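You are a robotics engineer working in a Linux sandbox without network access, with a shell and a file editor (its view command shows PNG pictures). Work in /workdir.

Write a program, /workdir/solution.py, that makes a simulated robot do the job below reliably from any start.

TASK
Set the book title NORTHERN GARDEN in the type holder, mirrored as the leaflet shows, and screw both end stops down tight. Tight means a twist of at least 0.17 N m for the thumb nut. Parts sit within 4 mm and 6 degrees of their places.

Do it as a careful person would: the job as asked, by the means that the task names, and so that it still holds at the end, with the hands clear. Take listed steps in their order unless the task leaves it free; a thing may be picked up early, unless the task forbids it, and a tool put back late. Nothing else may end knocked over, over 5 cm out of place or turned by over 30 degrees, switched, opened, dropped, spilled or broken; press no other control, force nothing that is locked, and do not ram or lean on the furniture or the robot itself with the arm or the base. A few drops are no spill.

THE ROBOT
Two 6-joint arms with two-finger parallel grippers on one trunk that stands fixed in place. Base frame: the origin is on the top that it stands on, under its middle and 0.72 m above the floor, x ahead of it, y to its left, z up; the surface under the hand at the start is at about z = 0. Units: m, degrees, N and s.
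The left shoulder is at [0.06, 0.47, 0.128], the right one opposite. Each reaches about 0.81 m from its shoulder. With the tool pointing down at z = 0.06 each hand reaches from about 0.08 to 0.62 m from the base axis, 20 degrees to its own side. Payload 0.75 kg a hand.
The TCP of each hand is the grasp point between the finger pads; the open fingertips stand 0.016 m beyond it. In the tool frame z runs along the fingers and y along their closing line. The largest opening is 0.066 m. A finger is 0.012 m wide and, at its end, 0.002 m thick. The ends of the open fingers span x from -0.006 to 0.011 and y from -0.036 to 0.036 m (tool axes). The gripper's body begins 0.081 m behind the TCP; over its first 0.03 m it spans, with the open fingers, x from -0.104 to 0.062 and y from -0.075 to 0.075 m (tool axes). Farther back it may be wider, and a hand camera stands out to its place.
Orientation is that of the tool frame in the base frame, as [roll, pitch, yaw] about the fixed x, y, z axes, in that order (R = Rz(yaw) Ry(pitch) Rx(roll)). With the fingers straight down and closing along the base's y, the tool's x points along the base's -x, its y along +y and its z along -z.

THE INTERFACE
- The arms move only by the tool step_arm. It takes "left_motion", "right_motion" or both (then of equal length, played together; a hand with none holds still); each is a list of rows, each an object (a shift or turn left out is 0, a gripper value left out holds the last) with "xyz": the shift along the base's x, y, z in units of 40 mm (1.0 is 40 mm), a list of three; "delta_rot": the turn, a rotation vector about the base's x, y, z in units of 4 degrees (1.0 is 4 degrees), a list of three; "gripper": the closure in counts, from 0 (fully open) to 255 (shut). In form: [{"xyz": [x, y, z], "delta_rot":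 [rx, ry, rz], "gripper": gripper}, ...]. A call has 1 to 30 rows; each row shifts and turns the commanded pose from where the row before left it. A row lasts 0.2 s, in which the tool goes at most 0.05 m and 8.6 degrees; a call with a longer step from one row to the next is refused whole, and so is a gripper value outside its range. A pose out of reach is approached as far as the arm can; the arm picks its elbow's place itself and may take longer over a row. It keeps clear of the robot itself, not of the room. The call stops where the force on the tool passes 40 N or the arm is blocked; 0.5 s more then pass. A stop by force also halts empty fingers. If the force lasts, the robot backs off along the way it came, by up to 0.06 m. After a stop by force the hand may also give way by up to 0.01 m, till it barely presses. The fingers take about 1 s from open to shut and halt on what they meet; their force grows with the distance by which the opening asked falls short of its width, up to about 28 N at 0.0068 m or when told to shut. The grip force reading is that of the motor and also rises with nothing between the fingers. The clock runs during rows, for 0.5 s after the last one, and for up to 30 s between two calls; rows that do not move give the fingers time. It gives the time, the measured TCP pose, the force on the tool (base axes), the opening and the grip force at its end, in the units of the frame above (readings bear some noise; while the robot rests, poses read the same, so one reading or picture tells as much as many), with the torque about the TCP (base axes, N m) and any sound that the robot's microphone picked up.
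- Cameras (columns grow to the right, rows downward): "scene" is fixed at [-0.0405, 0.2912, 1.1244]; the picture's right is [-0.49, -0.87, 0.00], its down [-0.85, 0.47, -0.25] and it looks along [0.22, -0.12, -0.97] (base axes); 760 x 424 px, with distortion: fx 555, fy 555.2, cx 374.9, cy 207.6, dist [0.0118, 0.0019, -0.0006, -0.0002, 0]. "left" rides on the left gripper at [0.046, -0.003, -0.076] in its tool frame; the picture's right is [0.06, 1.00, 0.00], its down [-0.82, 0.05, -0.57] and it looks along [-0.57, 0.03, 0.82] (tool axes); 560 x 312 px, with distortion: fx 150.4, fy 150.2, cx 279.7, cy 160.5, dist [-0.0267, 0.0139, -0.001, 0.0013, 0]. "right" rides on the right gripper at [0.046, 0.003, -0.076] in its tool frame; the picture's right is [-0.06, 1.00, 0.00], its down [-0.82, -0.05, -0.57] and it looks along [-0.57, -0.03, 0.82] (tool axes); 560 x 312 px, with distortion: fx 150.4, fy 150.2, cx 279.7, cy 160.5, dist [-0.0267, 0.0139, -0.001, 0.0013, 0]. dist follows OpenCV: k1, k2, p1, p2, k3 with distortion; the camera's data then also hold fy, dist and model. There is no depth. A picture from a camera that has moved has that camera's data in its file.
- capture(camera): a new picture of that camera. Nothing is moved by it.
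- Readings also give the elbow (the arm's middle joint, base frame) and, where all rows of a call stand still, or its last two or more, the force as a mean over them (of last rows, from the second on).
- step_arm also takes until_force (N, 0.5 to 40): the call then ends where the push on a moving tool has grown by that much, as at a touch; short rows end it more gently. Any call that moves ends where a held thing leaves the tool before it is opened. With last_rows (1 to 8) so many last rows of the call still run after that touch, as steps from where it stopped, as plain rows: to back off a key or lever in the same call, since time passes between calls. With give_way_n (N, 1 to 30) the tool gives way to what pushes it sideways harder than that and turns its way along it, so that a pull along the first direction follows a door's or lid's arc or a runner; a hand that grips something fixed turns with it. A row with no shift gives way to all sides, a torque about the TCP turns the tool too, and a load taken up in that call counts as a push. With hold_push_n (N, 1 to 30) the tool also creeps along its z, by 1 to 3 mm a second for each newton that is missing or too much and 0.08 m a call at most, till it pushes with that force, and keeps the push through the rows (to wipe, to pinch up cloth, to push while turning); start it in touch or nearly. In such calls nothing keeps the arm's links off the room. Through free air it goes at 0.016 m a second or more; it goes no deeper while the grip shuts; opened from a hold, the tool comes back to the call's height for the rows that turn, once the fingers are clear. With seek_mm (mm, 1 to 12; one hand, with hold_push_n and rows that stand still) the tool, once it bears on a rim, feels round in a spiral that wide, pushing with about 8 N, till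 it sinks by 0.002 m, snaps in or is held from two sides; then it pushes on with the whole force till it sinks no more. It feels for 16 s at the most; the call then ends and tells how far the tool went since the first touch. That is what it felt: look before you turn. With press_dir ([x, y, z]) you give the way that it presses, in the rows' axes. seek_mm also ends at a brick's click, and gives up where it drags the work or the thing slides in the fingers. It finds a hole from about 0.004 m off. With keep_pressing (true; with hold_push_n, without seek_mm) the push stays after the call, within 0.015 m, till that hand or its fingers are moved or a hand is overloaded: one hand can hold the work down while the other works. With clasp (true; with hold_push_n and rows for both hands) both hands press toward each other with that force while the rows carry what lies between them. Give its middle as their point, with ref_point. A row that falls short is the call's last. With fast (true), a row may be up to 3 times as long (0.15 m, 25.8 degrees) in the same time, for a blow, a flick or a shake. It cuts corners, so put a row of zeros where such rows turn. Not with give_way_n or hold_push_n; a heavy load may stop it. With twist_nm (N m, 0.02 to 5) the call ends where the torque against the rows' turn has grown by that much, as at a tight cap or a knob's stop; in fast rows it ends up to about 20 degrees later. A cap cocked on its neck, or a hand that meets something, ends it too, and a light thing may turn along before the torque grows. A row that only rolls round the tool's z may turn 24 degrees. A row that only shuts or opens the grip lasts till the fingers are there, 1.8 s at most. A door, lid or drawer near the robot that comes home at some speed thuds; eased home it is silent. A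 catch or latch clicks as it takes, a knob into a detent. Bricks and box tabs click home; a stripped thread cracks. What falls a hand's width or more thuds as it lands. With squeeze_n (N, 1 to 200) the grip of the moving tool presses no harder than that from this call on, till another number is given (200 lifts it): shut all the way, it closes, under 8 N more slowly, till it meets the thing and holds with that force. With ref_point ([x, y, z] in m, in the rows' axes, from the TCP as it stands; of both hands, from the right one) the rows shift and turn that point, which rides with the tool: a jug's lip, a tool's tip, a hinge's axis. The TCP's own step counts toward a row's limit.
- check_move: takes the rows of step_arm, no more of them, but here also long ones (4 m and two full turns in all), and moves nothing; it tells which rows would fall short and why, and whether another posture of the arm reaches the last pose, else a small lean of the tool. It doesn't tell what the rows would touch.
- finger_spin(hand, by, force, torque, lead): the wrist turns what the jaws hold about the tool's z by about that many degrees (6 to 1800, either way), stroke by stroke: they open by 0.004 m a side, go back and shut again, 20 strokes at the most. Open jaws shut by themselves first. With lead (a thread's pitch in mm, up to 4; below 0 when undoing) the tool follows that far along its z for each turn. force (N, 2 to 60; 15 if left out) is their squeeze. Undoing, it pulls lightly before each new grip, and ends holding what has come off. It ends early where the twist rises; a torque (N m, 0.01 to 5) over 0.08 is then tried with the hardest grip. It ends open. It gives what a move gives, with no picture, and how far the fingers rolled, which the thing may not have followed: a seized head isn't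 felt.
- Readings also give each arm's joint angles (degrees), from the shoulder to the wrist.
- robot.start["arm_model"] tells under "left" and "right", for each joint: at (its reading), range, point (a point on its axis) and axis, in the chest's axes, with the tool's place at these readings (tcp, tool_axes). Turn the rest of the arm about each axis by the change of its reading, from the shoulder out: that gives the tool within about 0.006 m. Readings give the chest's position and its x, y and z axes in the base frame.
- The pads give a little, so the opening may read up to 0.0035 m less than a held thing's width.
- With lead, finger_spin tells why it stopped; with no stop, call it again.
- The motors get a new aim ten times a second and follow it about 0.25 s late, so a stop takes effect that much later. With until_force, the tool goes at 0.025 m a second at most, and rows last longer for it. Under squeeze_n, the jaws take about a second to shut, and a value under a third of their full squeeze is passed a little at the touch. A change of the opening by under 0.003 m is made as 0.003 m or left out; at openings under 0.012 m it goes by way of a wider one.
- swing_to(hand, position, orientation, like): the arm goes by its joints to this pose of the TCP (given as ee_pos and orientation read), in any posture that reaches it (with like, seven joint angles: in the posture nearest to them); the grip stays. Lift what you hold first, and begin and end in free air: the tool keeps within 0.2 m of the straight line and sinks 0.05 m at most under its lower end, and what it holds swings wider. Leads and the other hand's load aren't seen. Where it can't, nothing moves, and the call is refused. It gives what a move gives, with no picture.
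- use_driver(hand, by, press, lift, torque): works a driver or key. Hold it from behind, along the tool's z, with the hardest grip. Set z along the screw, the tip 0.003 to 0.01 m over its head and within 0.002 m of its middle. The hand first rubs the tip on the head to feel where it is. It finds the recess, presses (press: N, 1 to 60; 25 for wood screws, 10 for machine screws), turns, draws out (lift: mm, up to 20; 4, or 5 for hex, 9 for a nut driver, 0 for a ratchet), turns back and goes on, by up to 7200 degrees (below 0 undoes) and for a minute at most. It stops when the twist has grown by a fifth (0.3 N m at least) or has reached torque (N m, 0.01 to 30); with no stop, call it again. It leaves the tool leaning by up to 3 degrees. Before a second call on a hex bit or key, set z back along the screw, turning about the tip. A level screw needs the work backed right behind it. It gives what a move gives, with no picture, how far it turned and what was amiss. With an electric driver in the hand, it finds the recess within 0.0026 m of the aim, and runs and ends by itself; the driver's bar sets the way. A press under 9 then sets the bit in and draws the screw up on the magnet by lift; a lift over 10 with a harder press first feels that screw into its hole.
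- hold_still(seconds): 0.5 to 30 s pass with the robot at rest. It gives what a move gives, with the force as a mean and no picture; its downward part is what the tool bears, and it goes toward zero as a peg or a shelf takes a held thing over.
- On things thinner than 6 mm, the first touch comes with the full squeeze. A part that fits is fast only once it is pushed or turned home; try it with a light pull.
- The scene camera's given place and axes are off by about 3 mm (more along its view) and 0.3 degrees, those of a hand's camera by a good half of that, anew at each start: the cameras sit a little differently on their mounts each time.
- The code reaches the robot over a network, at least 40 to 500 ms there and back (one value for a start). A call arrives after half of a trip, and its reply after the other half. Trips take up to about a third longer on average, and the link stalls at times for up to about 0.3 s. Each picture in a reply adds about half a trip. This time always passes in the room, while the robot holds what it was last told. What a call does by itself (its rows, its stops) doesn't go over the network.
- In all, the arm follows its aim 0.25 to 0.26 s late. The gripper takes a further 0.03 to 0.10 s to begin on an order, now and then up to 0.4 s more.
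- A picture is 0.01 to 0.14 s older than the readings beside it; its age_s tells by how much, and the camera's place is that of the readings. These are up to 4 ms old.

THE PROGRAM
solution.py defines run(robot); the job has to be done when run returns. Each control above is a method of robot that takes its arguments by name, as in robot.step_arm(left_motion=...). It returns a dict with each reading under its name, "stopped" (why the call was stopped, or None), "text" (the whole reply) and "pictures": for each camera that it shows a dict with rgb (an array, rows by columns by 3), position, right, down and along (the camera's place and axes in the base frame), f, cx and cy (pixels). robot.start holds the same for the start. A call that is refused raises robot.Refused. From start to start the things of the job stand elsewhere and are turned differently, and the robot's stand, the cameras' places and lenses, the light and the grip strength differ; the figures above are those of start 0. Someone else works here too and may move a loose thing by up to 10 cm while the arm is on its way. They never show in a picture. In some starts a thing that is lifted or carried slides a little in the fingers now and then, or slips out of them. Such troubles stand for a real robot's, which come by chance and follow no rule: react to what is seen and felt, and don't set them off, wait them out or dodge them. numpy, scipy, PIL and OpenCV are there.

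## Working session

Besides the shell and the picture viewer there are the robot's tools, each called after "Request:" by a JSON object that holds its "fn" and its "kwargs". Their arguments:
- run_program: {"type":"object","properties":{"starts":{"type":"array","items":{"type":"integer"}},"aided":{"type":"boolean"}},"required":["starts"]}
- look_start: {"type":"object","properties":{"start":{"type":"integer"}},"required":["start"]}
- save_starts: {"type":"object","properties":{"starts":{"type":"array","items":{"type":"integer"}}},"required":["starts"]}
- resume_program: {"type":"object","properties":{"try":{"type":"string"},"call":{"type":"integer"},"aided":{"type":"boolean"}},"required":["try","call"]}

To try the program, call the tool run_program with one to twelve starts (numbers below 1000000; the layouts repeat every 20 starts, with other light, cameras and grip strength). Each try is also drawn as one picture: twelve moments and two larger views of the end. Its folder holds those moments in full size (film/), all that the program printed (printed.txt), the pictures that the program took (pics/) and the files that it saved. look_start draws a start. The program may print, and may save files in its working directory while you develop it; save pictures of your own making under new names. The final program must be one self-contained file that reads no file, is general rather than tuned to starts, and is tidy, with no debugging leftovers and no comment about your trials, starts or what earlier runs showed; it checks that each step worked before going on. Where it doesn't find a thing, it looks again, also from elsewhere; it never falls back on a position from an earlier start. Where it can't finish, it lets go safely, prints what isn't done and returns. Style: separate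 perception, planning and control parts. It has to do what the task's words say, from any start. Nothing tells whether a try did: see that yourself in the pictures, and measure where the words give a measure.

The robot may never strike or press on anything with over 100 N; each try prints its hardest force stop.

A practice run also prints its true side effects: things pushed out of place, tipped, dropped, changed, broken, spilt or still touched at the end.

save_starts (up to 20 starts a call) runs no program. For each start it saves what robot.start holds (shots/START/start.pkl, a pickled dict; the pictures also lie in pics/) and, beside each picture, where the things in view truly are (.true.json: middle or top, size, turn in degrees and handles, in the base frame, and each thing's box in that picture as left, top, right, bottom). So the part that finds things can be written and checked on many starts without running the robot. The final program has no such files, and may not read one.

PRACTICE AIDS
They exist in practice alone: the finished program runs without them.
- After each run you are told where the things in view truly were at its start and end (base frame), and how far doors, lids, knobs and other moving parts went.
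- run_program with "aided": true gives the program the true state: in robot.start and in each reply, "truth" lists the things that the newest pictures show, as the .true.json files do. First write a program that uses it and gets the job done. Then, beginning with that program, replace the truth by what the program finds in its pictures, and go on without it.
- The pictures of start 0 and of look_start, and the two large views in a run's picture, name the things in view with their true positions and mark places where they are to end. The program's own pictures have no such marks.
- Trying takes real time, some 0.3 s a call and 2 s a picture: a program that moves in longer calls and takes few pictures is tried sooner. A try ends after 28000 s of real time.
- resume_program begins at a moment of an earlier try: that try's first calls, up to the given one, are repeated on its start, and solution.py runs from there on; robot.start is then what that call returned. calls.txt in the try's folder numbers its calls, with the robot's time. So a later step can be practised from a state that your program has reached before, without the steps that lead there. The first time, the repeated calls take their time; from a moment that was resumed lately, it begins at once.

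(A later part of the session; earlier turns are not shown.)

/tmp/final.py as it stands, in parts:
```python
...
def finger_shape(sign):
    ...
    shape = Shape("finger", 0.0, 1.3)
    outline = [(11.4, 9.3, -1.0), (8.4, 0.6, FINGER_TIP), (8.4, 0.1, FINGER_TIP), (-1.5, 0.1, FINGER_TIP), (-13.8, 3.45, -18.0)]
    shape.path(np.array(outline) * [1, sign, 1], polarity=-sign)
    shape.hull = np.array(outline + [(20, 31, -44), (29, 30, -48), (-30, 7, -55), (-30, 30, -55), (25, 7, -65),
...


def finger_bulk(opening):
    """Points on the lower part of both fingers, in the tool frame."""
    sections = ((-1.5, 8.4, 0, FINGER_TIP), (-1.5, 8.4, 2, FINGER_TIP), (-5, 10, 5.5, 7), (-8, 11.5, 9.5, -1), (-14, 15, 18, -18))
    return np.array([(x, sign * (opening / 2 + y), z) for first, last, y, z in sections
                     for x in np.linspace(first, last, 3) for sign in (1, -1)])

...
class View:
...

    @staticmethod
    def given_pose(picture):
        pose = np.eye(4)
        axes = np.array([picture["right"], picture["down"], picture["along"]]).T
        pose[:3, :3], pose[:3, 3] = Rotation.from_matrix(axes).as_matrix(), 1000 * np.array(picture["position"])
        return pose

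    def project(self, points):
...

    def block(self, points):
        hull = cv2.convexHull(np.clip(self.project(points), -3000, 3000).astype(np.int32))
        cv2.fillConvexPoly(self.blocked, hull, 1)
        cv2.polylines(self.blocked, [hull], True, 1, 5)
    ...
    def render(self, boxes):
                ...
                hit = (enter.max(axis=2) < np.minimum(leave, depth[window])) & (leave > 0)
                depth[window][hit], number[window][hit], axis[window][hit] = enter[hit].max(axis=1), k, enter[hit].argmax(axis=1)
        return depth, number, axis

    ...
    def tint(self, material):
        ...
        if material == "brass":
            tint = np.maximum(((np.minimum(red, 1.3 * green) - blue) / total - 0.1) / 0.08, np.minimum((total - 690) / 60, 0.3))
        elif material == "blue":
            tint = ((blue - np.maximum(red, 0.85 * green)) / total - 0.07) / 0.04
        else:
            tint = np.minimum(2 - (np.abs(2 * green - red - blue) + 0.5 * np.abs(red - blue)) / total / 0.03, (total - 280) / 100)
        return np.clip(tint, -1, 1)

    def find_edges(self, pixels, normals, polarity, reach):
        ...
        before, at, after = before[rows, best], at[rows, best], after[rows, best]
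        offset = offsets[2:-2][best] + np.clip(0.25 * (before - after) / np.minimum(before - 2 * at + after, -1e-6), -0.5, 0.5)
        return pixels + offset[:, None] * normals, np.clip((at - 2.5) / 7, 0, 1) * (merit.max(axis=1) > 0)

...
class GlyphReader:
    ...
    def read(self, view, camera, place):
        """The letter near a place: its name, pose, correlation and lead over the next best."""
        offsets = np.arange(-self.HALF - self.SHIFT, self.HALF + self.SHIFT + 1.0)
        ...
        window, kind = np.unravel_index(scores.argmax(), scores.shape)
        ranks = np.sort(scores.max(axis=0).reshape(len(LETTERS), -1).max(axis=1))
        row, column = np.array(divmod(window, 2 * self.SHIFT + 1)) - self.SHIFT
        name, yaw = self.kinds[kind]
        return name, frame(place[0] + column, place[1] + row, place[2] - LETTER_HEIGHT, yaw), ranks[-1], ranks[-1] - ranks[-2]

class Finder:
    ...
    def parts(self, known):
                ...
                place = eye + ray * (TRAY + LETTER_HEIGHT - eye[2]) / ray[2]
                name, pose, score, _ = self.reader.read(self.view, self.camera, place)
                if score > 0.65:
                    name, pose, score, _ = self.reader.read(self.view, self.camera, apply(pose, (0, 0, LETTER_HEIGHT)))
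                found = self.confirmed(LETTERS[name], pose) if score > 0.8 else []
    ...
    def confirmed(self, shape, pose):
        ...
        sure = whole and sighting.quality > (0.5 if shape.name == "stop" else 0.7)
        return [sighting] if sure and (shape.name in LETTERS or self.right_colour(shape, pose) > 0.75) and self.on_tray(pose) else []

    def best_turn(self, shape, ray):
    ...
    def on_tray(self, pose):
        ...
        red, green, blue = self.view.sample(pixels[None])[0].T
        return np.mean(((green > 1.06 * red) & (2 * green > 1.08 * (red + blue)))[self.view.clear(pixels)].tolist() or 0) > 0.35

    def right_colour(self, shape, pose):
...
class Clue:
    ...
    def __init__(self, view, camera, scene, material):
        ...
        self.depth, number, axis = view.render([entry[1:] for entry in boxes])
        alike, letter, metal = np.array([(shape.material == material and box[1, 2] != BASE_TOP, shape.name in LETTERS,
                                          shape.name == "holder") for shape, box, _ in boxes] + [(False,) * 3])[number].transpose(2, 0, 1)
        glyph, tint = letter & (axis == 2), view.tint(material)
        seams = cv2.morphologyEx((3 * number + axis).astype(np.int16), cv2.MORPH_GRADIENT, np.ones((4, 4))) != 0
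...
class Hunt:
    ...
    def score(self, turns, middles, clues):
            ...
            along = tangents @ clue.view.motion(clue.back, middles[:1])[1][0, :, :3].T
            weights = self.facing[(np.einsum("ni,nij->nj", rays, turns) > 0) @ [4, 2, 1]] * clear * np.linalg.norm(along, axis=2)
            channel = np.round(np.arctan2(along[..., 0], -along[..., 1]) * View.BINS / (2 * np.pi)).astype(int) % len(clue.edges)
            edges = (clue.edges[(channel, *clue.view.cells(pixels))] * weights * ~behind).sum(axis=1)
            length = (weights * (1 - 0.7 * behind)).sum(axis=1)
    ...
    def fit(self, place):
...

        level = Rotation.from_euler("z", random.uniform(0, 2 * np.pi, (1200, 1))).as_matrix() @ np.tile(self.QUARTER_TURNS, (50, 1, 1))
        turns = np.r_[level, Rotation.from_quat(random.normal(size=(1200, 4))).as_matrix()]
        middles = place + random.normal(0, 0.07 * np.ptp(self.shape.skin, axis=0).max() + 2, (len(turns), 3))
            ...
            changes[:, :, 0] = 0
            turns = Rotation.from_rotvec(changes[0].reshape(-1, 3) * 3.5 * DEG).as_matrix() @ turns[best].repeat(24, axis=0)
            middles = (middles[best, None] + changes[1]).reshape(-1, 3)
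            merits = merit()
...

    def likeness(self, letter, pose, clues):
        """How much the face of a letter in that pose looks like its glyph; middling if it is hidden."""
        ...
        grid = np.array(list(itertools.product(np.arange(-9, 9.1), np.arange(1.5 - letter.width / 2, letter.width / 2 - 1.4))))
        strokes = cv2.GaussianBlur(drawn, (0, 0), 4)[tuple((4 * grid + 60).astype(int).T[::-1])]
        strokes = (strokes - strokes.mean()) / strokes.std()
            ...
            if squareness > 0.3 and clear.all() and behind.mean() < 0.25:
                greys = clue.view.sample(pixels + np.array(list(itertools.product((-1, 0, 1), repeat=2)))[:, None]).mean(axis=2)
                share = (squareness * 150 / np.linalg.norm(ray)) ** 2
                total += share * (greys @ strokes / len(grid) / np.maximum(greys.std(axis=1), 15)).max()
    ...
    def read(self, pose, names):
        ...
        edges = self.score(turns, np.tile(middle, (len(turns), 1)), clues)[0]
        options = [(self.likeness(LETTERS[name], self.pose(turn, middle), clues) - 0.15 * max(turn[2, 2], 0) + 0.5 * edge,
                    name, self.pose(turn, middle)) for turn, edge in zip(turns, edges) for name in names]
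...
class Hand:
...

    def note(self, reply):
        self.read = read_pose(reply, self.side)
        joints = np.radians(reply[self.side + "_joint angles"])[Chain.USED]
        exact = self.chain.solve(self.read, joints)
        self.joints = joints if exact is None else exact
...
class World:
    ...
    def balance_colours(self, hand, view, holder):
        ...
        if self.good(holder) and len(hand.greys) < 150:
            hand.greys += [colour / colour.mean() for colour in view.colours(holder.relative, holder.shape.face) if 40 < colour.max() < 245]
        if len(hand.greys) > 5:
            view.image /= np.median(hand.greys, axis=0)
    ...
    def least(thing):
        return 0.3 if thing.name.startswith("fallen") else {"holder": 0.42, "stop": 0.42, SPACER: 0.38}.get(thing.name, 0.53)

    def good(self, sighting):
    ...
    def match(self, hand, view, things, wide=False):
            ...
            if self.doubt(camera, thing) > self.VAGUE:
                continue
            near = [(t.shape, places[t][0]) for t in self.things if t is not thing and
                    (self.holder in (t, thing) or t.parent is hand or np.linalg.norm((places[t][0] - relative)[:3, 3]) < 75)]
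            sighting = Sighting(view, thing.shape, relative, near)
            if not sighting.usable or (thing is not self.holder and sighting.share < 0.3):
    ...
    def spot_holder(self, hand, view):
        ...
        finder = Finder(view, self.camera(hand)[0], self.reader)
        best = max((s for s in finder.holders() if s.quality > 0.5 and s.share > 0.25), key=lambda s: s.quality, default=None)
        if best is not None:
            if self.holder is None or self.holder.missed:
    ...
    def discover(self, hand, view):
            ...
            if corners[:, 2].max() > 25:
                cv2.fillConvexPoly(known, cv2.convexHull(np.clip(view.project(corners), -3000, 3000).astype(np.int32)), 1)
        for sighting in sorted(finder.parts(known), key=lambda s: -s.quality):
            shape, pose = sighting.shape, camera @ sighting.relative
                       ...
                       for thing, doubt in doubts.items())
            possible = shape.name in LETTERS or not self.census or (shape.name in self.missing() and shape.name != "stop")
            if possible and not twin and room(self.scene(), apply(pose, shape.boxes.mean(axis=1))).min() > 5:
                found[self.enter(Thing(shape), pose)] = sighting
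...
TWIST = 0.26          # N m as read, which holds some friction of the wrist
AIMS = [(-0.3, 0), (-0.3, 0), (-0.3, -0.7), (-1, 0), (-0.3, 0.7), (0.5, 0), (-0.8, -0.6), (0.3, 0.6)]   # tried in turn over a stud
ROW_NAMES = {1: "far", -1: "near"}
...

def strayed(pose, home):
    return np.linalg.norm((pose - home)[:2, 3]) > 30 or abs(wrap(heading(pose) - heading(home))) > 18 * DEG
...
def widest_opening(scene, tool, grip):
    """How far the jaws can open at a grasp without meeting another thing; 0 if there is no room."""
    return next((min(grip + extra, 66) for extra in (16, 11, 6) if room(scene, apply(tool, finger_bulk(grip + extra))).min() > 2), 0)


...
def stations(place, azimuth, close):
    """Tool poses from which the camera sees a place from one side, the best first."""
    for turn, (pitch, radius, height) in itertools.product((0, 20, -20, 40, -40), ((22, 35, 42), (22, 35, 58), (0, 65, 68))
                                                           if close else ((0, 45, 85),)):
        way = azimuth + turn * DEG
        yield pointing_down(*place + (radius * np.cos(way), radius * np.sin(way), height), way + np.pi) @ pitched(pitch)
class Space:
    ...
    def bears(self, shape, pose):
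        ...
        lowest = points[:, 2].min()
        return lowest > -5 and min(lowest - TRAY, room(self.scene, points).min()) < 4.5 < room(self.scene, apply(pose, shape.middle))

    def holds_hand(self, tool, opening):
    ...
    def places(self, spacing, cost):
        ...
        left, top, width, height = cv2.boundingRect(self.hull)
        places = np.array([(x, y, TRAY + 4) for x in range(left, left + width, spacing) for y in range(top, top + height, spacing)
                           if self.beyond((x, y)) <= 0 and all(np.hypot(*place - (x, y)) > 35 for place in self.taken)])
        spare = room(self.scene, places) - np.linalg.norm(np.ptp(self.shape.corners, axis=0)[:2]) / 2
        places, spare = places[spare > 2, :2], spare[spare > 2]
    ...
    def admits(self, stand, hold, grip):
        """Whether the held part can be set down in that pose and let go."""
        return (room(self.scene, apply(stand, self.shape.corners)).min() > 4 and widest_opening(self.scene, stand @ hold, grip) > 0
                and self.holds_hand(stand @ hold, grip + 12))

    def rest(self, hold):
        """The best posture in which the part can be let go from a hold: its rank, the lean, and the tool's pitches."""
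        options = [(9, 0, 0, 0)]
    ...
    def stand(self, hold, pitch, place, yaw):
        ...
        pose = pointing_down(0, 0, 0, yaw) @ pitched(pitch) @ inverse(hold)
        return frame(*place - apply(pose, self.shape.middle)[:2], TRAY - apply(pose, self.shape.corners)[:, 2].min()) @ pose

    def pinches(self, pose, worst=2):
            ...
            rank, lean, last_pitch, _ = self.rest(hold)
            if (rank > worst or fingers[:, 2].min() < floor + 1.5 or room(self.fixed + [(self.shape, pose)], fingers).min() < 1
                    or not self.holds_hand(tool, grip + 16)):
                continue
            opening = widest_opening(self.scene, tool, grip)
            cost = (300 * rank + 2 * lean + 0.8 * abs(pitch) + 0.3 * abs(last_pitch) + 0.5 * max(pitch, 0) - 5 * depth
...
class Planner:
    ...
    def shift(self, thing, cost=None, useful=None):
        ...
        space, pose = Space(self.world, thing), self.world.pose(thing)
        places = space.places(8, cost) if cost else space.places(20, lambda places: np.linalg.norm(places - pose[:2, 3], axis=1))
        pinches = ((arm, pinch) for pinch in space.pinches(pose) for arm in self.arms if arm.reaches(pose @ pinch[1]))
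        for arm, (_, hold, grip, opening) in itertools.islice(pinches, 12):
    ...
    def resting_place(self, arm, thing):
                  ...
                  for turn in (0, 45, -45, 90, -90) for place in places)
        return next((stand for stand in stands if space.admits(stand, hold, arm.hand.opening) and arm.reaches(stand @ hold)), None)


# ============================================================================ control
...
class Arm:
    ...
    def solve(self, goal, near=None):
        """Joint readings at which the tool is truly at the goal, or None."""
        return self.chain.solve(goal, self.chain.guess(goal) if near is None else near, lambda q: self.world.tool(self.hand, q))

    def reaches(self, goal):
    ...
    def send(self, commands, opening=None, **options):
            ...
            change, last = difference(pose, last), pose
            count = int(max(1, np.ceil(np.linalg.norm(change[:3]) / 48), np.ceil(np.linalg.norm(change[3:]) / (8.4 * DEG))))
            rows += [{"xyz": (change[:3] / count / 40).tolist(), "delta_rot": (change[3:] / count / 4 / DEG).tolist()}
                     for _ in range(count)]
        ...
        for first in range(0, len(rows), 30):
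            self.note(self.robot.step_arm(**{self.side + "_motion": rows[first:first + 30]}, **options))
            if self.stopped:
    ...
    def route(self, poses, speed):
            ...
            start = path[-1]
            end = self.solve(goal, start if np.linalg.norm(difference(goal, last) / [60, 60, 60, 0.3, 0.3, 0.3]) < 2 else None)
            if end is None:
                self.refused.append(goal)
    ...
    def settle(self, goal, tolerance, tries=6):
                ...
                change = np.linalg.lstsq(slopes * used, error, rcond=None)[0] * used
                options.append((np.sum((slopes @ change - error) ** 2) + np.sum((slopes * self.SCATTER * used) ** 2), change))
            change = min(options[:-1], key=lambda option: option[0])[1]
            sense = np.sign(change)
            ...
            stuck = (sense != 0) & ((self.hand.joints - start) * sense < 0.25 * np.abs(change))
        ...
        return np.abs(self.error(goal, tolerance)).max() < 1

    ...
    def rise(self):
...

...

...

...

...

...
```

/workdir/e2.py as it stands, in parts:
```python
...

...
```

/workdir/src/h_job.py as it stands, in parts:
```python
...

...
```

```bash
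cd /workdir && cat > /tmp/e.py <<'EOF'
from ed import *
c,d,e,f,g,h='c_shapes.py','d_view.py','e_world.py','f_plan.py','g_arm.py','h_job.py'
sub(c,'''(-1.5, 0.1, FINGER_TIP), (-13.8, 3.45, -18.0)]''','''(-1.5, 0.1, FINGER_TIP),
               (-13.8, 3.45, -18.0)]''')
sub(c,'''(-8, 11.5, 9.5, -1), (-14, 15, 18, -18))''','''(-8, 11.5, 9.5, -1),
                (-14, 15, 18, -18))''')
sub(d,'''                depth[window][hit], number[window][hit], axis[window][hit] = enter[hit].max(axis=1), k, enter[hit].argmax(axis=1)
''','''                depth[window][hit], axis[window][hit] = enter[hit].max(axis=1), enter[hit].argmax(axis=1)
                number[window][hit] = k
''')
sub(d,'''            tint = np.maximum(((np.minimum(red, 1.3 * green) - blue) / total - 0.1) / 0.08, np.minimum((total - 690) / 60, 0.3))
''','''            glare = np.minimum((total - 690) / 60, 0.3)
            tint = np.maximum(((np.minimum(red, 1.3 * green) - blue) / total - 0.1) / 0.08, glare)
''')
sub(d,'''            tint = np.minimum(2 - (np.abs(2 * green - red - blue) + 0.5 * np.abs(red - blue)) / total / 0.03, (total - 280) / 100)
''','''            chroma = (np.abs(2 * green - red - blue) + 0.5 * np.abs(red - blue)) / total
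            tint = np.minimum(2 - chroma / 0.03, (total - 280) / 100)
''')
sub(d,'''        offset = offsets[2:-2][best] + np.clip(0.25 * (before - after) / np.minimum(before - 2 * at + after, -1e-6), -0.5, 0.5)
''','''        curvature = np.minimum(before - 2 * at + after, -1e-6)
        offset = offsets[2:-2][best] + np.clip(0.25 * (before - after) / curvature, -0.5, 0.5)
''')
sub(d,'''"""The letter near a place: its name, pose, correlation and lead over the next best."""''','''"""The letter near a place: its name, its pose and the correlation."""''')
sub(d,'''        ranks = np.sort(scores.max(axis=0).reshape(len(LETTERS), -1).max(axis=1))
''','')
sub(d,'''yaw), ranks[-1], ranks[-1] - ranks[-2]''','''yaw), scores.max()''')
sub(d,'''name, pose, score, _ = self.reader.read(self.view, self.camera, place)''','''name, pose, score = self.reader.read(self.view, self.camera, place)''')
sub(d,'''name, pose, score, _ = self.reader.read(self.view, self.camera, apply(''','''name, pose, score = self.reader.read(self.view, self.camera, apply(''')
sub(e,'''name, pose, score, _ = self.reader.read(''','''name, pose, score = self.reader.read(''')
sub(d,'''        return [sighting] if sure and (shape.name in LETTERS or self.right_colour(shape, pose) > 0.75) and self.on_tray(pose) else []
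''','''        sure = sure and (shape.name in LETTERS or self.right_colour(shape, pose) > 0.75)
        return [sighting] if sure and self.on_tray(pose) else []
''')
sub(d,'''        return np.mean(((green > 1.06 * red) & (2 * green > 1.08 * (red + blue)))[self.view.clear(pixels)].tolist() or 0) > 0.35
''','''        greens = ((green > 1.06 * red) & (2 * green > 1.08 * (red + blue)))[self.view.clear(pixels)]
        return greens.sum() > 0.35 * len(greens)
''')
between(d,'''        alike, letter, metal = np.array([(shape''','''        glyph, tint = ''','''        traits = [(shape.material == material and box[1, 2] != BASE_TOP, shape.name in LETTERS, shape.name == "holder")
                  for shape, box, _ in boxes]
        alike, letter, metal = np.array(traits + [(False,) * 3])[number].transpose(2, 0, 1)
''')
between(d,'''            weights = self.facing[''','''            edges = (clue.edges''','''            facing = self.facing[(np.einsum("ni,nij->nj", rays, turns) > 0) @ [4, 2, 1]]
            weights = facing * clear * np.linalg.norm(along, axis=2)
            angle = np.arctan2(along[..., 0], -along[..., 1])
            channel = np.round(angle * View.BINS / (2 * np.pi)).astype(int) % len(clue.edges)
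''')
between(d,'''        level = Rotation.from_euler(''','''        turns = np.r_[level''','''        yaws = Rotation.from_euler("z", random.uniform(0, 2 * np.pi, (1200, 1))).as_matrix()
        level = yaws @ np.tile(self.QUARTER_TURNS, (50, 1, 1))
''')
sub(d,'''            turns = Rotation.from_rotvec(changes[0].reshape(-1, 3) * 3.5 * DEG).as_matrix() @ turns[best].repeat(24, axis=0)
''','''            twists = Rotation.from_rotvec(changes[0].reshape(-1, 3) * 3.5 * DEG).as_matrix()
            turns = twists @ turns[best].repeat(24, axis=0)
''')
between(d,'''    def likeness(self, letter''','''        strokes = cv2.Gaus''','''    @staticmethod
    def likeness(letter, pose, clues):
        """How much the face of a letter in that pose looks like its glyph; middling if it is hidden."""
        loops, half = [np.round(4 * loop + 60).astype(np.int32) for loop in letter.loops], letter.width / 2
        drawn = cv2.fillPoly(np.zeros((120, 120), np.float32), loops, 1.0)
        grid = np.array(list(itertools.product(np.arange(-9, 9.1), np.arange(1.5 - half, half - 1.4))))
''')
sub(d,'''                greys = clue.view.sample(pixels + np.array(list(itertools.product((-1, 0, 1), repeat=2)))[:, None]).mean(axis=2)
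''','''                shifts = np.array(list(itertools.product((-1, 0, 1), repeat=2)))
                greys = clue.view.sample(pixels + shifts[:, None]).mean(axis=2)
''')
between(d,'''        options = [(self.likeness(''','''        trace("   faces"''','''        poses = [self.pose(turn, middle) for turn in turns]
        options = [(self.likeness(LETTERS[name], pose, clues) - 0.15 * max(pose[2, 2], 0) + 0.5 * edge, name, pose)
                   for pose, edge in zip(poses, edges) for name in names]
''')
sub(e,'''            hand.greys += [colour / colour.mean() for colour in view.colours(holder.relative, holder.shape.face) if 40 < colour.max() < 245]
''','''            colours = view.colours(holder.relative, holder.shape.face)
            hand.greys += [colour / colour.mean() for colour in colours if 40 < colour.max() < 245]
''')
sub(e,'''        return 0.3 if thing.name.startswith("fallen") else {"holder": 0.42, "stop": 0.42, SPACER: 0.38}.get(thing.name, 0.53)
''','''        """The quality that a sighting of the thing must have to count."""
        usual = 0.3 if thing.name.startswith("fallen") else 0.53
        return {"holder": 0.42, "stop": 0.42, SPACER: 0.38}.get(thing.name, usual)
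''')
between(e,'''            near = [(t.shape, places[t][0])''','''            sighting = Sighting(view, thing.shape, relative, near)''','''            near = [(t.shape, places[t][0]) for t in self.things if t is not thing and (
                self.holder in (t, thing) or t.parent is hand or np.linalg.norm((places[t][0] - relative)[:3, 3]) < 75)]
''')
sub(e,'''        best = max((s for s in finder.holders() if s.quality > 0.5 and s.share > 0.25), key=lambda s: s.quality, default=None)
''','''        sightings = (s for s in finder.holders() if s.quality > 0.5 and s.share > 0.25)
        best = max(sightings, key=lambda s: s.quality, default=None)
''')
sub(e,'''                cv2.fillConvexPoly(known, cv2.convexHull(np.clip(view.project(corners), -3000, 3000).astype(np.int32)), 1)
''','''                cv2.fillConvexPoly(known, view.hull(corners), 1)
''')
sub(d,'''    def block(self, points):
        hull = cv2.convexHull(np.clip(self.project(points), -3000, 3000).astype(np.int32))
''','''    def hull(self, points):
        return cv2.convexHull(np.clip(self.project(points), -3000, 3000).astype(np.int32))

    def block(self, points):
        hull = self.hull(points)
''')
sub(e,'''            possible = shape.name in LETTERS or not self.census or (shape.name in self.missing() and shape.name != "stop")
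''','''            possible = shape.name in LETTERS or not self.census or shape.name in set(self.missing()) - {"stop"}
''')
sub(f,'''AIMS = [(-0.3, 0), (-0.3, 0), (-0.3, -0.7), (-1, 0), (-0.3, 0.7), (0.5, 0), (-0.8, -0.6), (0.3, 0.6)]   # tried in turn over a stud''',
'''# Offsets that are tried in turn over a stud.
AIMS = [(-0.3, 0), (-0.3, 0), (-0.3, -0.7), (-1, 0), (-0.3, 0.7), (0.5, 0), (-0.8, -0.6), (0.3, 0.6)]''')
sub(f,'''    return next((min(grip + extra, 66) for extra in (16, 11, 6) if room(scene, apply(tool, finger_bulk(grip + extra))).min() > 2), 0)
''','''    for extra in (16, 11, 6):
        if room(scene, apply(tool, finger_bulk(grip + extra))).min() > 2:
            return min(grip + extra, 66)
    return 0
''')
between(f,'''    for turn, (pitch, radius, height) in''','''        way = azimuth''','''    postures = ((22, 35, 42), (22, 35, 58), (0, 65, 68)) if close else ((0, 45, 85),)
    for turn, (pitch, radius, height) in itertools.product((0, 20, -20, 40, -40), postures):
''')
sub(f,'''        return lowest > -5 and min(lowest - TRAY, room(self.scene, points).min()) < 4.5 < room(self.scene, apply(pose, shape.middle))
''','''        gap = min(lowest - TRAY, room(self.scene, points).min())
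        return lowest > -5 and gap < 4.5 < room(self.scene, apply(pose, shape.middle))
''')
between(f,'''        places = np.array([(x, y, TRAY + 4)''','''        spare = room''','''        grid = itertools.product(range(left, left + width, spacing), range(top, top + height, spacing))
        places = np.array([(x, y, TRAY + 4) for x, y in grid
                           if self.beyond((x, y)) <= 0 and all(np.hypot(*place - (x, y)) > 35 for place in self.taken)])
''')
between(f,'''        return (room(self.scene, apply(stand, self.shape.corners))''','''
    def rest(''','''        return (room(self.scene, apply(stand, self.shape.corners)).min() > 4
                and widest_opening(self.scene, stand @ hold, grip) > 0 and self.holds_hand(stand @ hold, grip + 12))
''')
sub(f,'''        return frame(*place - apply(pose, self.shape.middle)[:2], TRAY - apply(pose, self.shape.corners)[:, 2].min()) @ pose
''','''        lowest = apply(pose, self.shape.corners)[:, 2].min()
        return frame(*place - apply(pose, self.shape.middle)[:2], TRAY - lowest) @ pose
''')
between(f,'''            if (rank > worst or fingers''','''                continue
            opening = widest''','''            if (rank > worst or fingers[:, 2].min() < floor + 1.5
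                    or room(self.fixed + [(self.shape, pose)], fingers).min() < 1
                    or not self.holds_hand(tool, grip + 16)):
''')
sub(f,'''        places = space.places(8, cost) if cost else space.places(20, lambda places: np.linalg.norm(places - pose[:2, 3], axis=1))
''','''        places = space.places(8, cost) if cost else space.places(20, distance_from(pose))
''')
sub(f,'''def strayed(''','''def distance_from(pose):
    """A cost for places on the tray."""
    return lambda places: np.linalg.norm(places - pose[:2, 3], axis=1)


def strayed(''')
sub(f,'''        return next((stand for stand in stands if space.admits(stand, hold, arm.hand.opening) and arm.reaches(stand @ hold)), None)
''','''        return next((stand for stand in stands
                     if space.admits(stand, hold, arm.hand.opening) and arm.reaches(stand @ hold)), None)
''')
sub(g,'''        return self.chain.solve(goal, self.chain.guess(goal) if near is None else near, lambda q: self.world.tool(self.hand, q))
''','''        near = self.chain.guess(goal) if near is None else near
        return self.chain.solve(goal, near, lambda joints: self.world.tool(self.hand, joints))
''')
sub(g,'''            count = int(max(1, np.ceil(np.linalg.norm(change[:3]) / 48), np.ceil(np.linalg.norm(change[3:]) / (8.4 * DEG))))
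''','''            count = int(np.ceil(max(1, np.linalg.norm(change[:3]) / 48, np.linalg.norm(change[3:]) / (8.4 * DEG))))
''')
sub(g,'''            end = self.solve(goal, start if np.linalg.norm(difference(goal, last) / [60, 60, 60, 0.3, 0.3, 0.3]) < 2 else None)
''','''            short = np.linalg.norm(difference(goal, last) / [60, 60, 60, 0.3, 0.3, 0.3]) < 2
            end = self.solve(goal, start if short else None)
''')
sub(g,'''                options.append((np.sum((slopes @ change - error) ** 2) + np.sum((slopes * self.SCATTER * used) ** 2), change))
''','''                scatter = np.sum((slopes * self.SCATTER * used) ** 2)
                options.append((np.sum((slopes @ change - error) ** 2) + scatter, change))
''')
sub(g,'''            self.command = self.command - np.where(stuck, sense * np.maximum(np.abs(miss), 0.3 * self.SLACK), 0.8 * miss)
''','''            nudge = sense * np.maximum(np.abs(miss), 0.3 * self.SLACK)
            self.command = self.command - np.where(stuck, nudge, 0.8 * miss)
''')
sub(g,'''    def note(self, reply):
        self.hand.note(reply)
        self.reply, self.stopped = reply, reply["stopped"]
''','''    def play(self, rows, **options):
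        """Sends rows to the robot and takes in its readings."""
        try:
            reply = self.robot.step_arm(**{self.side + "_motion": rows}, **options)
        except self.robot.Refused as error:
            self.command = self.balance(self.hand.joints)
            raise Trouble("a move was refused") from error
        self.hand.note(reply)
        self.stopped = reply["stopped"]
''')
sub(g,'''self.note(self.robot.step_arm(**{self.side + "_motion": rows[first:first + 30]}, **options))''','''self.play(rows[first:first + 30], **options)''')
sub(g,'''self.note(self.robot.step_arm(**{self.side + "_motion": [{"xyz": [0, 0, 0.2]}] * count + [{"xyz": [0, 0, 0]}] * 2}))''','''self.play([{"xyz": [0, 0, 0.2]}] * count + [{"xyz": [0, 0, 0]}] * 2)''')
sub(g,'''self.note(self.robot.step_arm(**{self.side + "_motion": rows}, **options))''','''self.play(rows, **options)''')
sub(g,'''        turned = self.command + np.radians([0, 0, 0, 0, 0, angle * np.sign(self.chain.axes[5] @ self.chain.tool[:3, 2])])
        self.command = self.chain.solve(self.chain.forward(turned)[0] @ frame(z=sink), turned)
''','''        sense = np.sign(self.chain.axes[5] @ self.chain.tool[:3, 2])
        turned = self.command + np.radians([0, 0, 0, 0, 0, sense * angle])
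        sunk = self.chain.solve(self.chain.forward(turned)[0] @ frame(z=sink), turned)
        self.command = turned if sunk is None else sunk
''')
sub(h,'''"""Looks for a part round a place, or everywhere; it may stand or have fallen over. Tells whether it is found."""''','''"""Looks round a place, or everywhere, for a part that stands or has fallen; tells whether it is found."""''')
sub(h,'''            return merit > (least if space.beyond(middle) < 55 else 0.68) and (least < 0.45 or space.bears(hunt.shape, pose))
''','''            enough = merit > (least if space.beyond(middle) < 55 else 0.68)
            return enough and (least < 0.45 or space.bears(hunt.shape, pose))
''')
sub(h,'''self.shift(thing, lambda places: np.linalg.norm(places - home[:2, 3], axis=1), lambda pose''','''self.shift(thing, distance_from(home), lambda pose''')
sub(h,'''                return 4 * plan.stretch(places) + np.linalg.norm(places - world.pose(thing)[:2, 3], axis=1)
''','''                return 4 * plan.stretch(places) + distance_from(world.pose(thing))(places)
''')
sub(h,'''                return all(any(plan.deliveries(thing, moved(pose, [e, e, 0, 0, 0, 2 * e * DEG]), goal, row)) for e in errors)
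''','''                poses = (moved(pose, [error, error, 0, 0, 0, 2 * error * DEG]) for error in errors)
                return all(any(plan.deliveries(thing, pose, goal, row)) for pose in poses)
''')
sub(h,'''"""Sets a part down where an arm that reaches the goal can take it."""''','''"""Sets a part down where an arm that reaches the goal can take it, if possible with room for errors."""''')
sub(h,'''        arm.follow([raised(arm.pose, 0.3)], free=False, opening=widest_opening(world.scene(), arm.pose, grip) or grip + 6)
''','''        opening = widest_opening(world.scene(), arm.pose, grip) or grip + 6
        arm.follow([raised(arm.pose, 0.3)], free=False, opening=opening)
''')
sub(h,'''            return 3.5 + (row * (self.world.pose(before, self.world.holder)[1, 3] - before.anchor[1, 3]) if before else 0)
''','''            creep = row * (self.world.pose(before, self.world.holder) - before.anchor)[1, 3] if before else 0
            return 3.5 + creep
''')
sub(h,'''        sides = [side for side in (-1, 1) if delivery.arm.reaches(delivery.tool(at(4 * side, 4, 14, 11 * side)))] or [-1]
''','''        reaches = delivery.arm.reaches
        sides = [side for side in (-1, 1) if reaches(delivery.tool(at(4 * side, 4, 14, 11 * side)))] or [-1]
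''')
sub(h,'''            way = at(2.5 * side, gap, 5.5 - deeper, 8 * side), at(-1.7 * side, gap, 4 - deeper, 6 * side), at(-0.7 * side, gap, 1)
''','''            way = (at(2.5 * side, gap, 5.5 - deeper, 8 * side), at(-1.7 * side, gap, 4 - deeper, 6 * side),
                   at(-0.7 * side, gap, 1))
''')
sub(h,'''            if delivery.push(at(0, -1.5 - extra, 1), at(0, -1.5 - extra, -1.5 - extra)) < 2.2 and row * delivery.offset[1, 3] < 1.2:
''','''            height = delivery.push(at(0, -1.5 - extra, 1), at(0, -1.5 - extra, -1.5 - extra))
            if height < 2.2 and row * delivery.offset[1, 3] < 1.2:
''')
sub(h,'''            goal = world.pose(world.holder) @ frame(*stud(row, max(height, seated))[:3, 3]) @ grasp(nut.shape, across + STROKE / 2 * DEG, row)
''','''            place = frame(*stud(row, max(height, seated))[:3, 3])
            goal = world.pose(world.holder) @ place @ grasp(nut.shape, across + STROKE / 2 * DEG, row)
''')
EOF
PYTHONPATH=. python /tmp/e.py && python fin.py /tmp/final.py; awk 'length>120' /tmp/final.py
```

```text
2321 lines; >120: 0 >130: 0 max 120
```

```bash
cd /workdir && cat > /tmp/e.py <<'EOF'
from ed import *
h='h_job.py'
between(h,'''    def run(self):
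        tries''','''    def withdraw(''','''    def run(self):
        """Does the open steps in order; after a trouble it frees the hand and tries the step again."""
        tries, trouble = collections.Counter(), None
        while self.open_steps():
            title = self.open_steps()[0][0]
            tries[title] += 1
            if tries[title] > self.TRIES:
                break
            checkpoint(self)
            try:
                if trouble:
                    self.recover()
                    trouble = None
                if self.world.ground:
                    self.check_rows()
                    self.gather()
                _, action, arguments = self.open_steps()[0]
                action(*arguments)
            except (Trouble, np.linalg.LinAlgError) as error:
                trouble = str(error)
                trace("TROUBLE", title, trouble)
                print(f"Trouble with {title}: {trouble}.")
        self.withdraw(trouble)

''')
EOF
PYTHONPATH=. python /tmp/e.py && python fin.py /tmp/final.py && sed -n '/^class Delivery/,/^class Handler/p' /tmp/final.py | head -90 && sed -n '/def search(self, name/,/def gather/p' /tmp/final.py
```

```text
2326 lines; >120: 0 >130: 0 max 120
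class Delivery:
    """A held part on its way to a place in the holder. Offsets are poses relative to that place."""

    def __init__(self, arm, thing, place):
        self.arm, self.world, self.thing, self.place = arm, arm.world, thing, place

    def tool(self, offset):
        return self.world.pose(self.world.holder) @ self.place @ offset @ self.world.pose(self.arm.hand, self.thing)

    @property
    def offset(self):
        return inverse(self.place) @ self.world.pose(self.thing, self.world.holder)

    def check_grip(self):
        if self.arm.hand.opening < self.thing.shape.grip - 4:
            raise Trouble("a part slipped out of the fingers")

    def look(self, first=False):
        """Makes sure of the part and of the holder; from close by, the hand hides much of that."""
        self.check_grip()
        seen = self.arm.look()
        holder = seen.get(self.world.holder)
        if holder is None or holder.quality < (1 if first else 0.75) * self.world.least(holder.shape):
            self.world.holder.missed = 1
            raise Trouble("the holder is not where it was")
        if not self.world.good(seen.get(self.thing)):
            raise Trouble("a part has shifted in the fingers")

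    def bring(self, offset, height):
        """Carries the part to a safe height above the offset, and looks."""
        self.arm.travel(self.tool(raised(offset, height)))
        self.look(first=True)
        self.arm.settle(self.tool(raised(offset, height - 3)), (2, 2, 6, 1, 1, 1.5))

    def aim(self, offset, tolerance):
        """Takes the part to just above the place, looks, and corrects."""
        self.arm.follow([self.tool(raised(offset, 1.5))], speed=6)
        self.look()
        self.arm.settle(self.tool(offset), tolerance, tries=8)
        return np.abs(self.arm.error(self.tool(offset), tolerance)).max() < 2

    def push(self, *offsets, speed=2.0):
        """Moves through the offsets as far as the holder allows; gives the height reached."""
        self.arm.follow([self.tool(offset) for offset in offsets], speed, free=False)
        self.check_grip()
        self.world.loosen(self.world.holder, spreads(0.5, 0.5, 0, 0, 0, 0.25))
        self.world.loosen(self.thing, spreads(0.1, 0.3, 0.3, 1, 0.3, 0.3))
        return self.offset[2, 3]

    def press(self, offset, speed=2.0):
        """A push straight down; gives the height reached, allowing for how the arm yields."""
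        return self.push(offset, speed=speed) + max(self.arm.hand.force[2] - 2, 0) / 6

    def lift(self, height):
        self.arm.follow([raised(self.arm.pose, height - self.offset[2, 3])], speed=5)

    def is_fast(self):
        """Whether the part resists a light pull; if it does not, that lifts it by 8 mm."""
        for _ in range(2):
            self.arm.follow([raised(self.arm.pose, 4)], speed=2, free=False)
            if self.arm.hand.force[2] < -8.5 or self.arm.hand.opening < self.thing.shape.grip - 4:
                return True
        return False

    def release(self, spread):
        self.arm.follow([raised(self.arm.pose, 0.3)], free=False, opening=self.thing.shape.grip + 10)
        self.world.put(self.thing, self.world.holder, self.place, spread)

    def inspect(self, height):
        """Lifts the hand off the part and makes sure, from up to three heights, that it sits in its place."""
        for way in (height, 12, 12):
            self.arm.follow([raised(self.arm.pose, way)], speed=8)
            seen = self.arm.look()
            if self.world.good(seen.get(self.thing)) and np.abs(self.offset[:3, 3]).max() < 3.5:
                return
        self.world.forget(self.thing)
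        raise Trouble("a part does not sit in its place")


class Handler:
    def search(self, name, place=None):
        """Looks round a place, or everywhere, for a part that stands or has fallen; tells whether it is found."""
        world, hunt, before = self.world, Hunt(name), set(self.world.loose(name))

        def stands(tour):
            for arm in tour:
                if any(thing.seen > 1 for thing in set(world.loose(name)) - before):
                    return True
                hunt.add(world.view, world.camera(arm.hand)[0], world.scene())
            return bool(set(world.loose(name)) - before)

        def credible(merit, pose, least):
            space, middle = Space(world), apply(pose, hunt.shape.middle)
            enough = merit > (least if space.beyond(middle) < 55 else 0.68)
            return enough and (least < 0.45 or space.bears(hunt.shape, pose))

        if stands(self.survey() if place is None else self.circle(np.r_[place[:2], TRAY + 11])):
            return True
        places = hunt.places(np.mean(world.ground, axis=0), 480) if place is None else hunt.places(place, 150)
        places = [place for place in places if Space(world).beyond(place) < 130]
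        for merit, pose in sorted(map(hunt.fit, places[:14]), key=lambda fit: -fit[0])[:4]:
            place = apply(pose, hunt.shape.middle)
            if room(world.scene(), place) < 4 or not credible(merit, pose, 0.38):
                continue
            x, y = pose[:2, np.abs(pose[2, :3]).argmin()]
            if stands(self.circle(place, np.arctan2(y, x), close=True)):
                return True
            merit, pose = max((hunt.fit(place) for _ in range(3)), key=lambda fit: fit[0])
            if credible(merit, pose, 0.48):
                kind = name
                if name in LETTERS:
                    kind, pose = hunt.read(pose, {name} | (set(world.missing()) & set(LETTERS)))
                world.enter_fallen(kind, pose)
                if kind == name:
                    return True
        return False

    def gather(self):
```

```bash
cd /workdir && cat > /tmp/e.py <<'EOF'
from ed import *
h='h_job.py'
sub(h,'''arm, stiff, marks = self.reach_for(nut, row), False, 0''','''arm, stiff, twists = self.reach_for(nut, row), False, []''')
sub(h,'''                marks += self.snug(arm, 3 - marks)
            if marks == 3:
                self.tight.add(row)
''','''                twists += self.snug(arm, 3 - len(twists))
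            if len(twists) == 3:
                print(f"The {ROW_NAMES[row]} nut is down; its twist reads {np.mean(twists):.2f} N m.")
                self.tight.add(row)
''')
between(h,'''        """Turns on in small steps until''','''    def open_steps(''','''        """Turns on in small steps until the twist has passed its mark so often; gives the readings that did."""
        twists = []
        for _ in range(12):
            if len(twists) < wanted:
                arm.roll(3, 3)
                trace("    twist", arm.hand.torque[2])
                if arm.hand.torque[2] > TWIST:
                    twists.append(arm.hand.torque[2])
        return twists

''')
EOF
PYTHONPATH=. python /tmp/e.py && python fin.py && python -c "import ast;ast.parse(open('/workdir/solution.py').read())" && OMP_NUM_THREADS=1 python -c "
import importlib.util,time
t=time.time();s=importlib.util.spec_from_file_location('s','/workdir/solution.py');m=importlib.util.module_from_spec(s);s.loader.exec_module(m);print('ok',time.time()-t)" && sed -n '/def tighten/,$p' solution.py; cp -r src src_031
```

```text
2328 lines; >120: 0 >130: 0 max 120
ok 0.6240344047546387
    def tighten(self, row):
        """Runs a nut down stroke by stroke, then turns it on until the twist is enough."""
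        world, nut, seated = self.world, self.placed[row, "nut"], BASE_TOP + STOP_PLATE
        arm, stiff, twists = self.reach_for(nut, row), False, []
        across = np.copysign(90 * DEG, heading(world.pose(arm.hand, world.holder) @ DOWN))
        for stroke in range(45):
            turn = wrap(heading(world.pose(arm.hand, world.holder) @ DOWN) - across) / DEG - STROKE / 2
            arm.roll(turn, 22, opening=nut.shape.grip + 7)
            if stroke % 3 == 0 or stiff:
                world.loosen(nut, spreads(0, 0, 0.8, 0, 0, 0))
                world.loosen(world.holder, spreads(1, 1, 0, 0, 0, 0.6) * (6 if stiff else 1))
                seen = arm.look()
                if not world.good(seen.get(nut)) and not world.good(seen.get(world.holder)):
                    world.holder.missed = 1
                    raise Trouble("the holder is not where it was")
                height = world.pose(nut, world.holder)[2, 3]
            place = frame(*stud(row, max(height, seated))[:3, 3])
            goal = world.pose(world.holder) @ place @ grasp(nut.shape, across + STROKE / 2 * DEG, row)
            arm.settle(goal, (1, 1, 1.3, 1, 1, 6), tries=4)
            if np.abs(arm.error(goal, (4, 4, 5, 4, 4, 20))).max() > 1:
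                raise Trouble("the hand does not get round the nut")
            arm.roll(STROKE, 8, opening=0, sink=0.5, twist_nm=0.15)
            height -= PITCH * STROKE / 360
            if arm.hand.opening < nut.shape.grip - 6:
                raise Trouble("the fingers have lost the nut")
            stiff = "torque" in (arm.stopped or "")
            if stiff and height < seated + 1.5:
                twists += self.snug(arm, 3 - len(twists))
            if len(twists) == 3:
                print(f"The {ROW_NAMES[row]} nut is down; its twist reads {np.mean(twists):.2f} N m.")
                self.tight.add(row)
                arm.grip(nut.shape.grip + 7)
                arm.follow([raised(arm.pose, 35)], speed=8)
                return
        raise Trouble("a nut does not get tight")

    @staticmethod
    def snug(arm, wanted):
        """Turns on in small steps until the twist has passed its mark so often; gives the readings that did."""
        twists = []
        for _ in range(12):
            if len(twists) < wanted:
                arm.roll(3, 3)
                if arm.hand.torque[2] > TWIST:
                    twists.append(arm.hand.torque[2])
        return twists

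    def open_steps(self):
        """What is still to be done, in order: a title, a method and its arguments for each."""
        steps = [("looking over the table", self.world.ground, self.look_round, ())]
        for row, index, name, distance in slots():
            steps.append((f"sort {index + 1} of the {ROW_NAMES[row]} row", (row, index) in self.placed, self.set_sort,
                          (row, index, name, distance)))
        for row in ROWS:
            steps.append((f"the {ROW_NAMES[row]} end stop", (row, "stop") in self.placed, self.fit_stop, (row,)))
        for row in ROWS:
            steps.append((f"setting on the {ROW_NAMES[row]} nut", (row, "nut") in self.placed, self.start_nut, (row,)))
            steps.append((f"tightening the {ROW_NAMES[row]} nut", row in self.tight, self.tighten, (row,)))
        return [(title, action, arguments) for title, done, action, arguments in steps if not done]

    def run(self):
        """Does the open steps in order; after a trouble it frees the hand and tries the step again."""
        tries, trouble = collections.Counter(), None
        while self.open_steps():
            title = self.open_steps()[0][0]
            tries[title] += 1
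            if tries[title] > self.TRIES:
                break
            try:
                if trouble:
                    self.recover()
                    trouble = None
                if self.world.ground:
                    self.check_rows()
                    self.gather()
                _, action, arguments = self.open_steps()[0]
                action(*arguments)
            except (Trouble, np.linalg.LinAlgError) as error:
                trouble = str(error)
                print(f"Trouble with {title}: {trouble}.")
        self.withdraw(trouble)

    def withdraw(self, trouble):
        """Frees the hands and parks them, and tells what is not done."""
        for action in [self.recover] * bool(trouble) + [arm.park for arm in self.arms.values()]:
            try:
                action()
            except Trouble as error:
                print("While clearing the hands:", error)
        if self.open_steps():
            print(f"Gave up: {trouble}. Not done:", ", ".join(title for title, _, _ in self.open_steps()))
        else:
            print("The title is set and both stops are tight.")


def run(robot):
    Job(robot).run()
```

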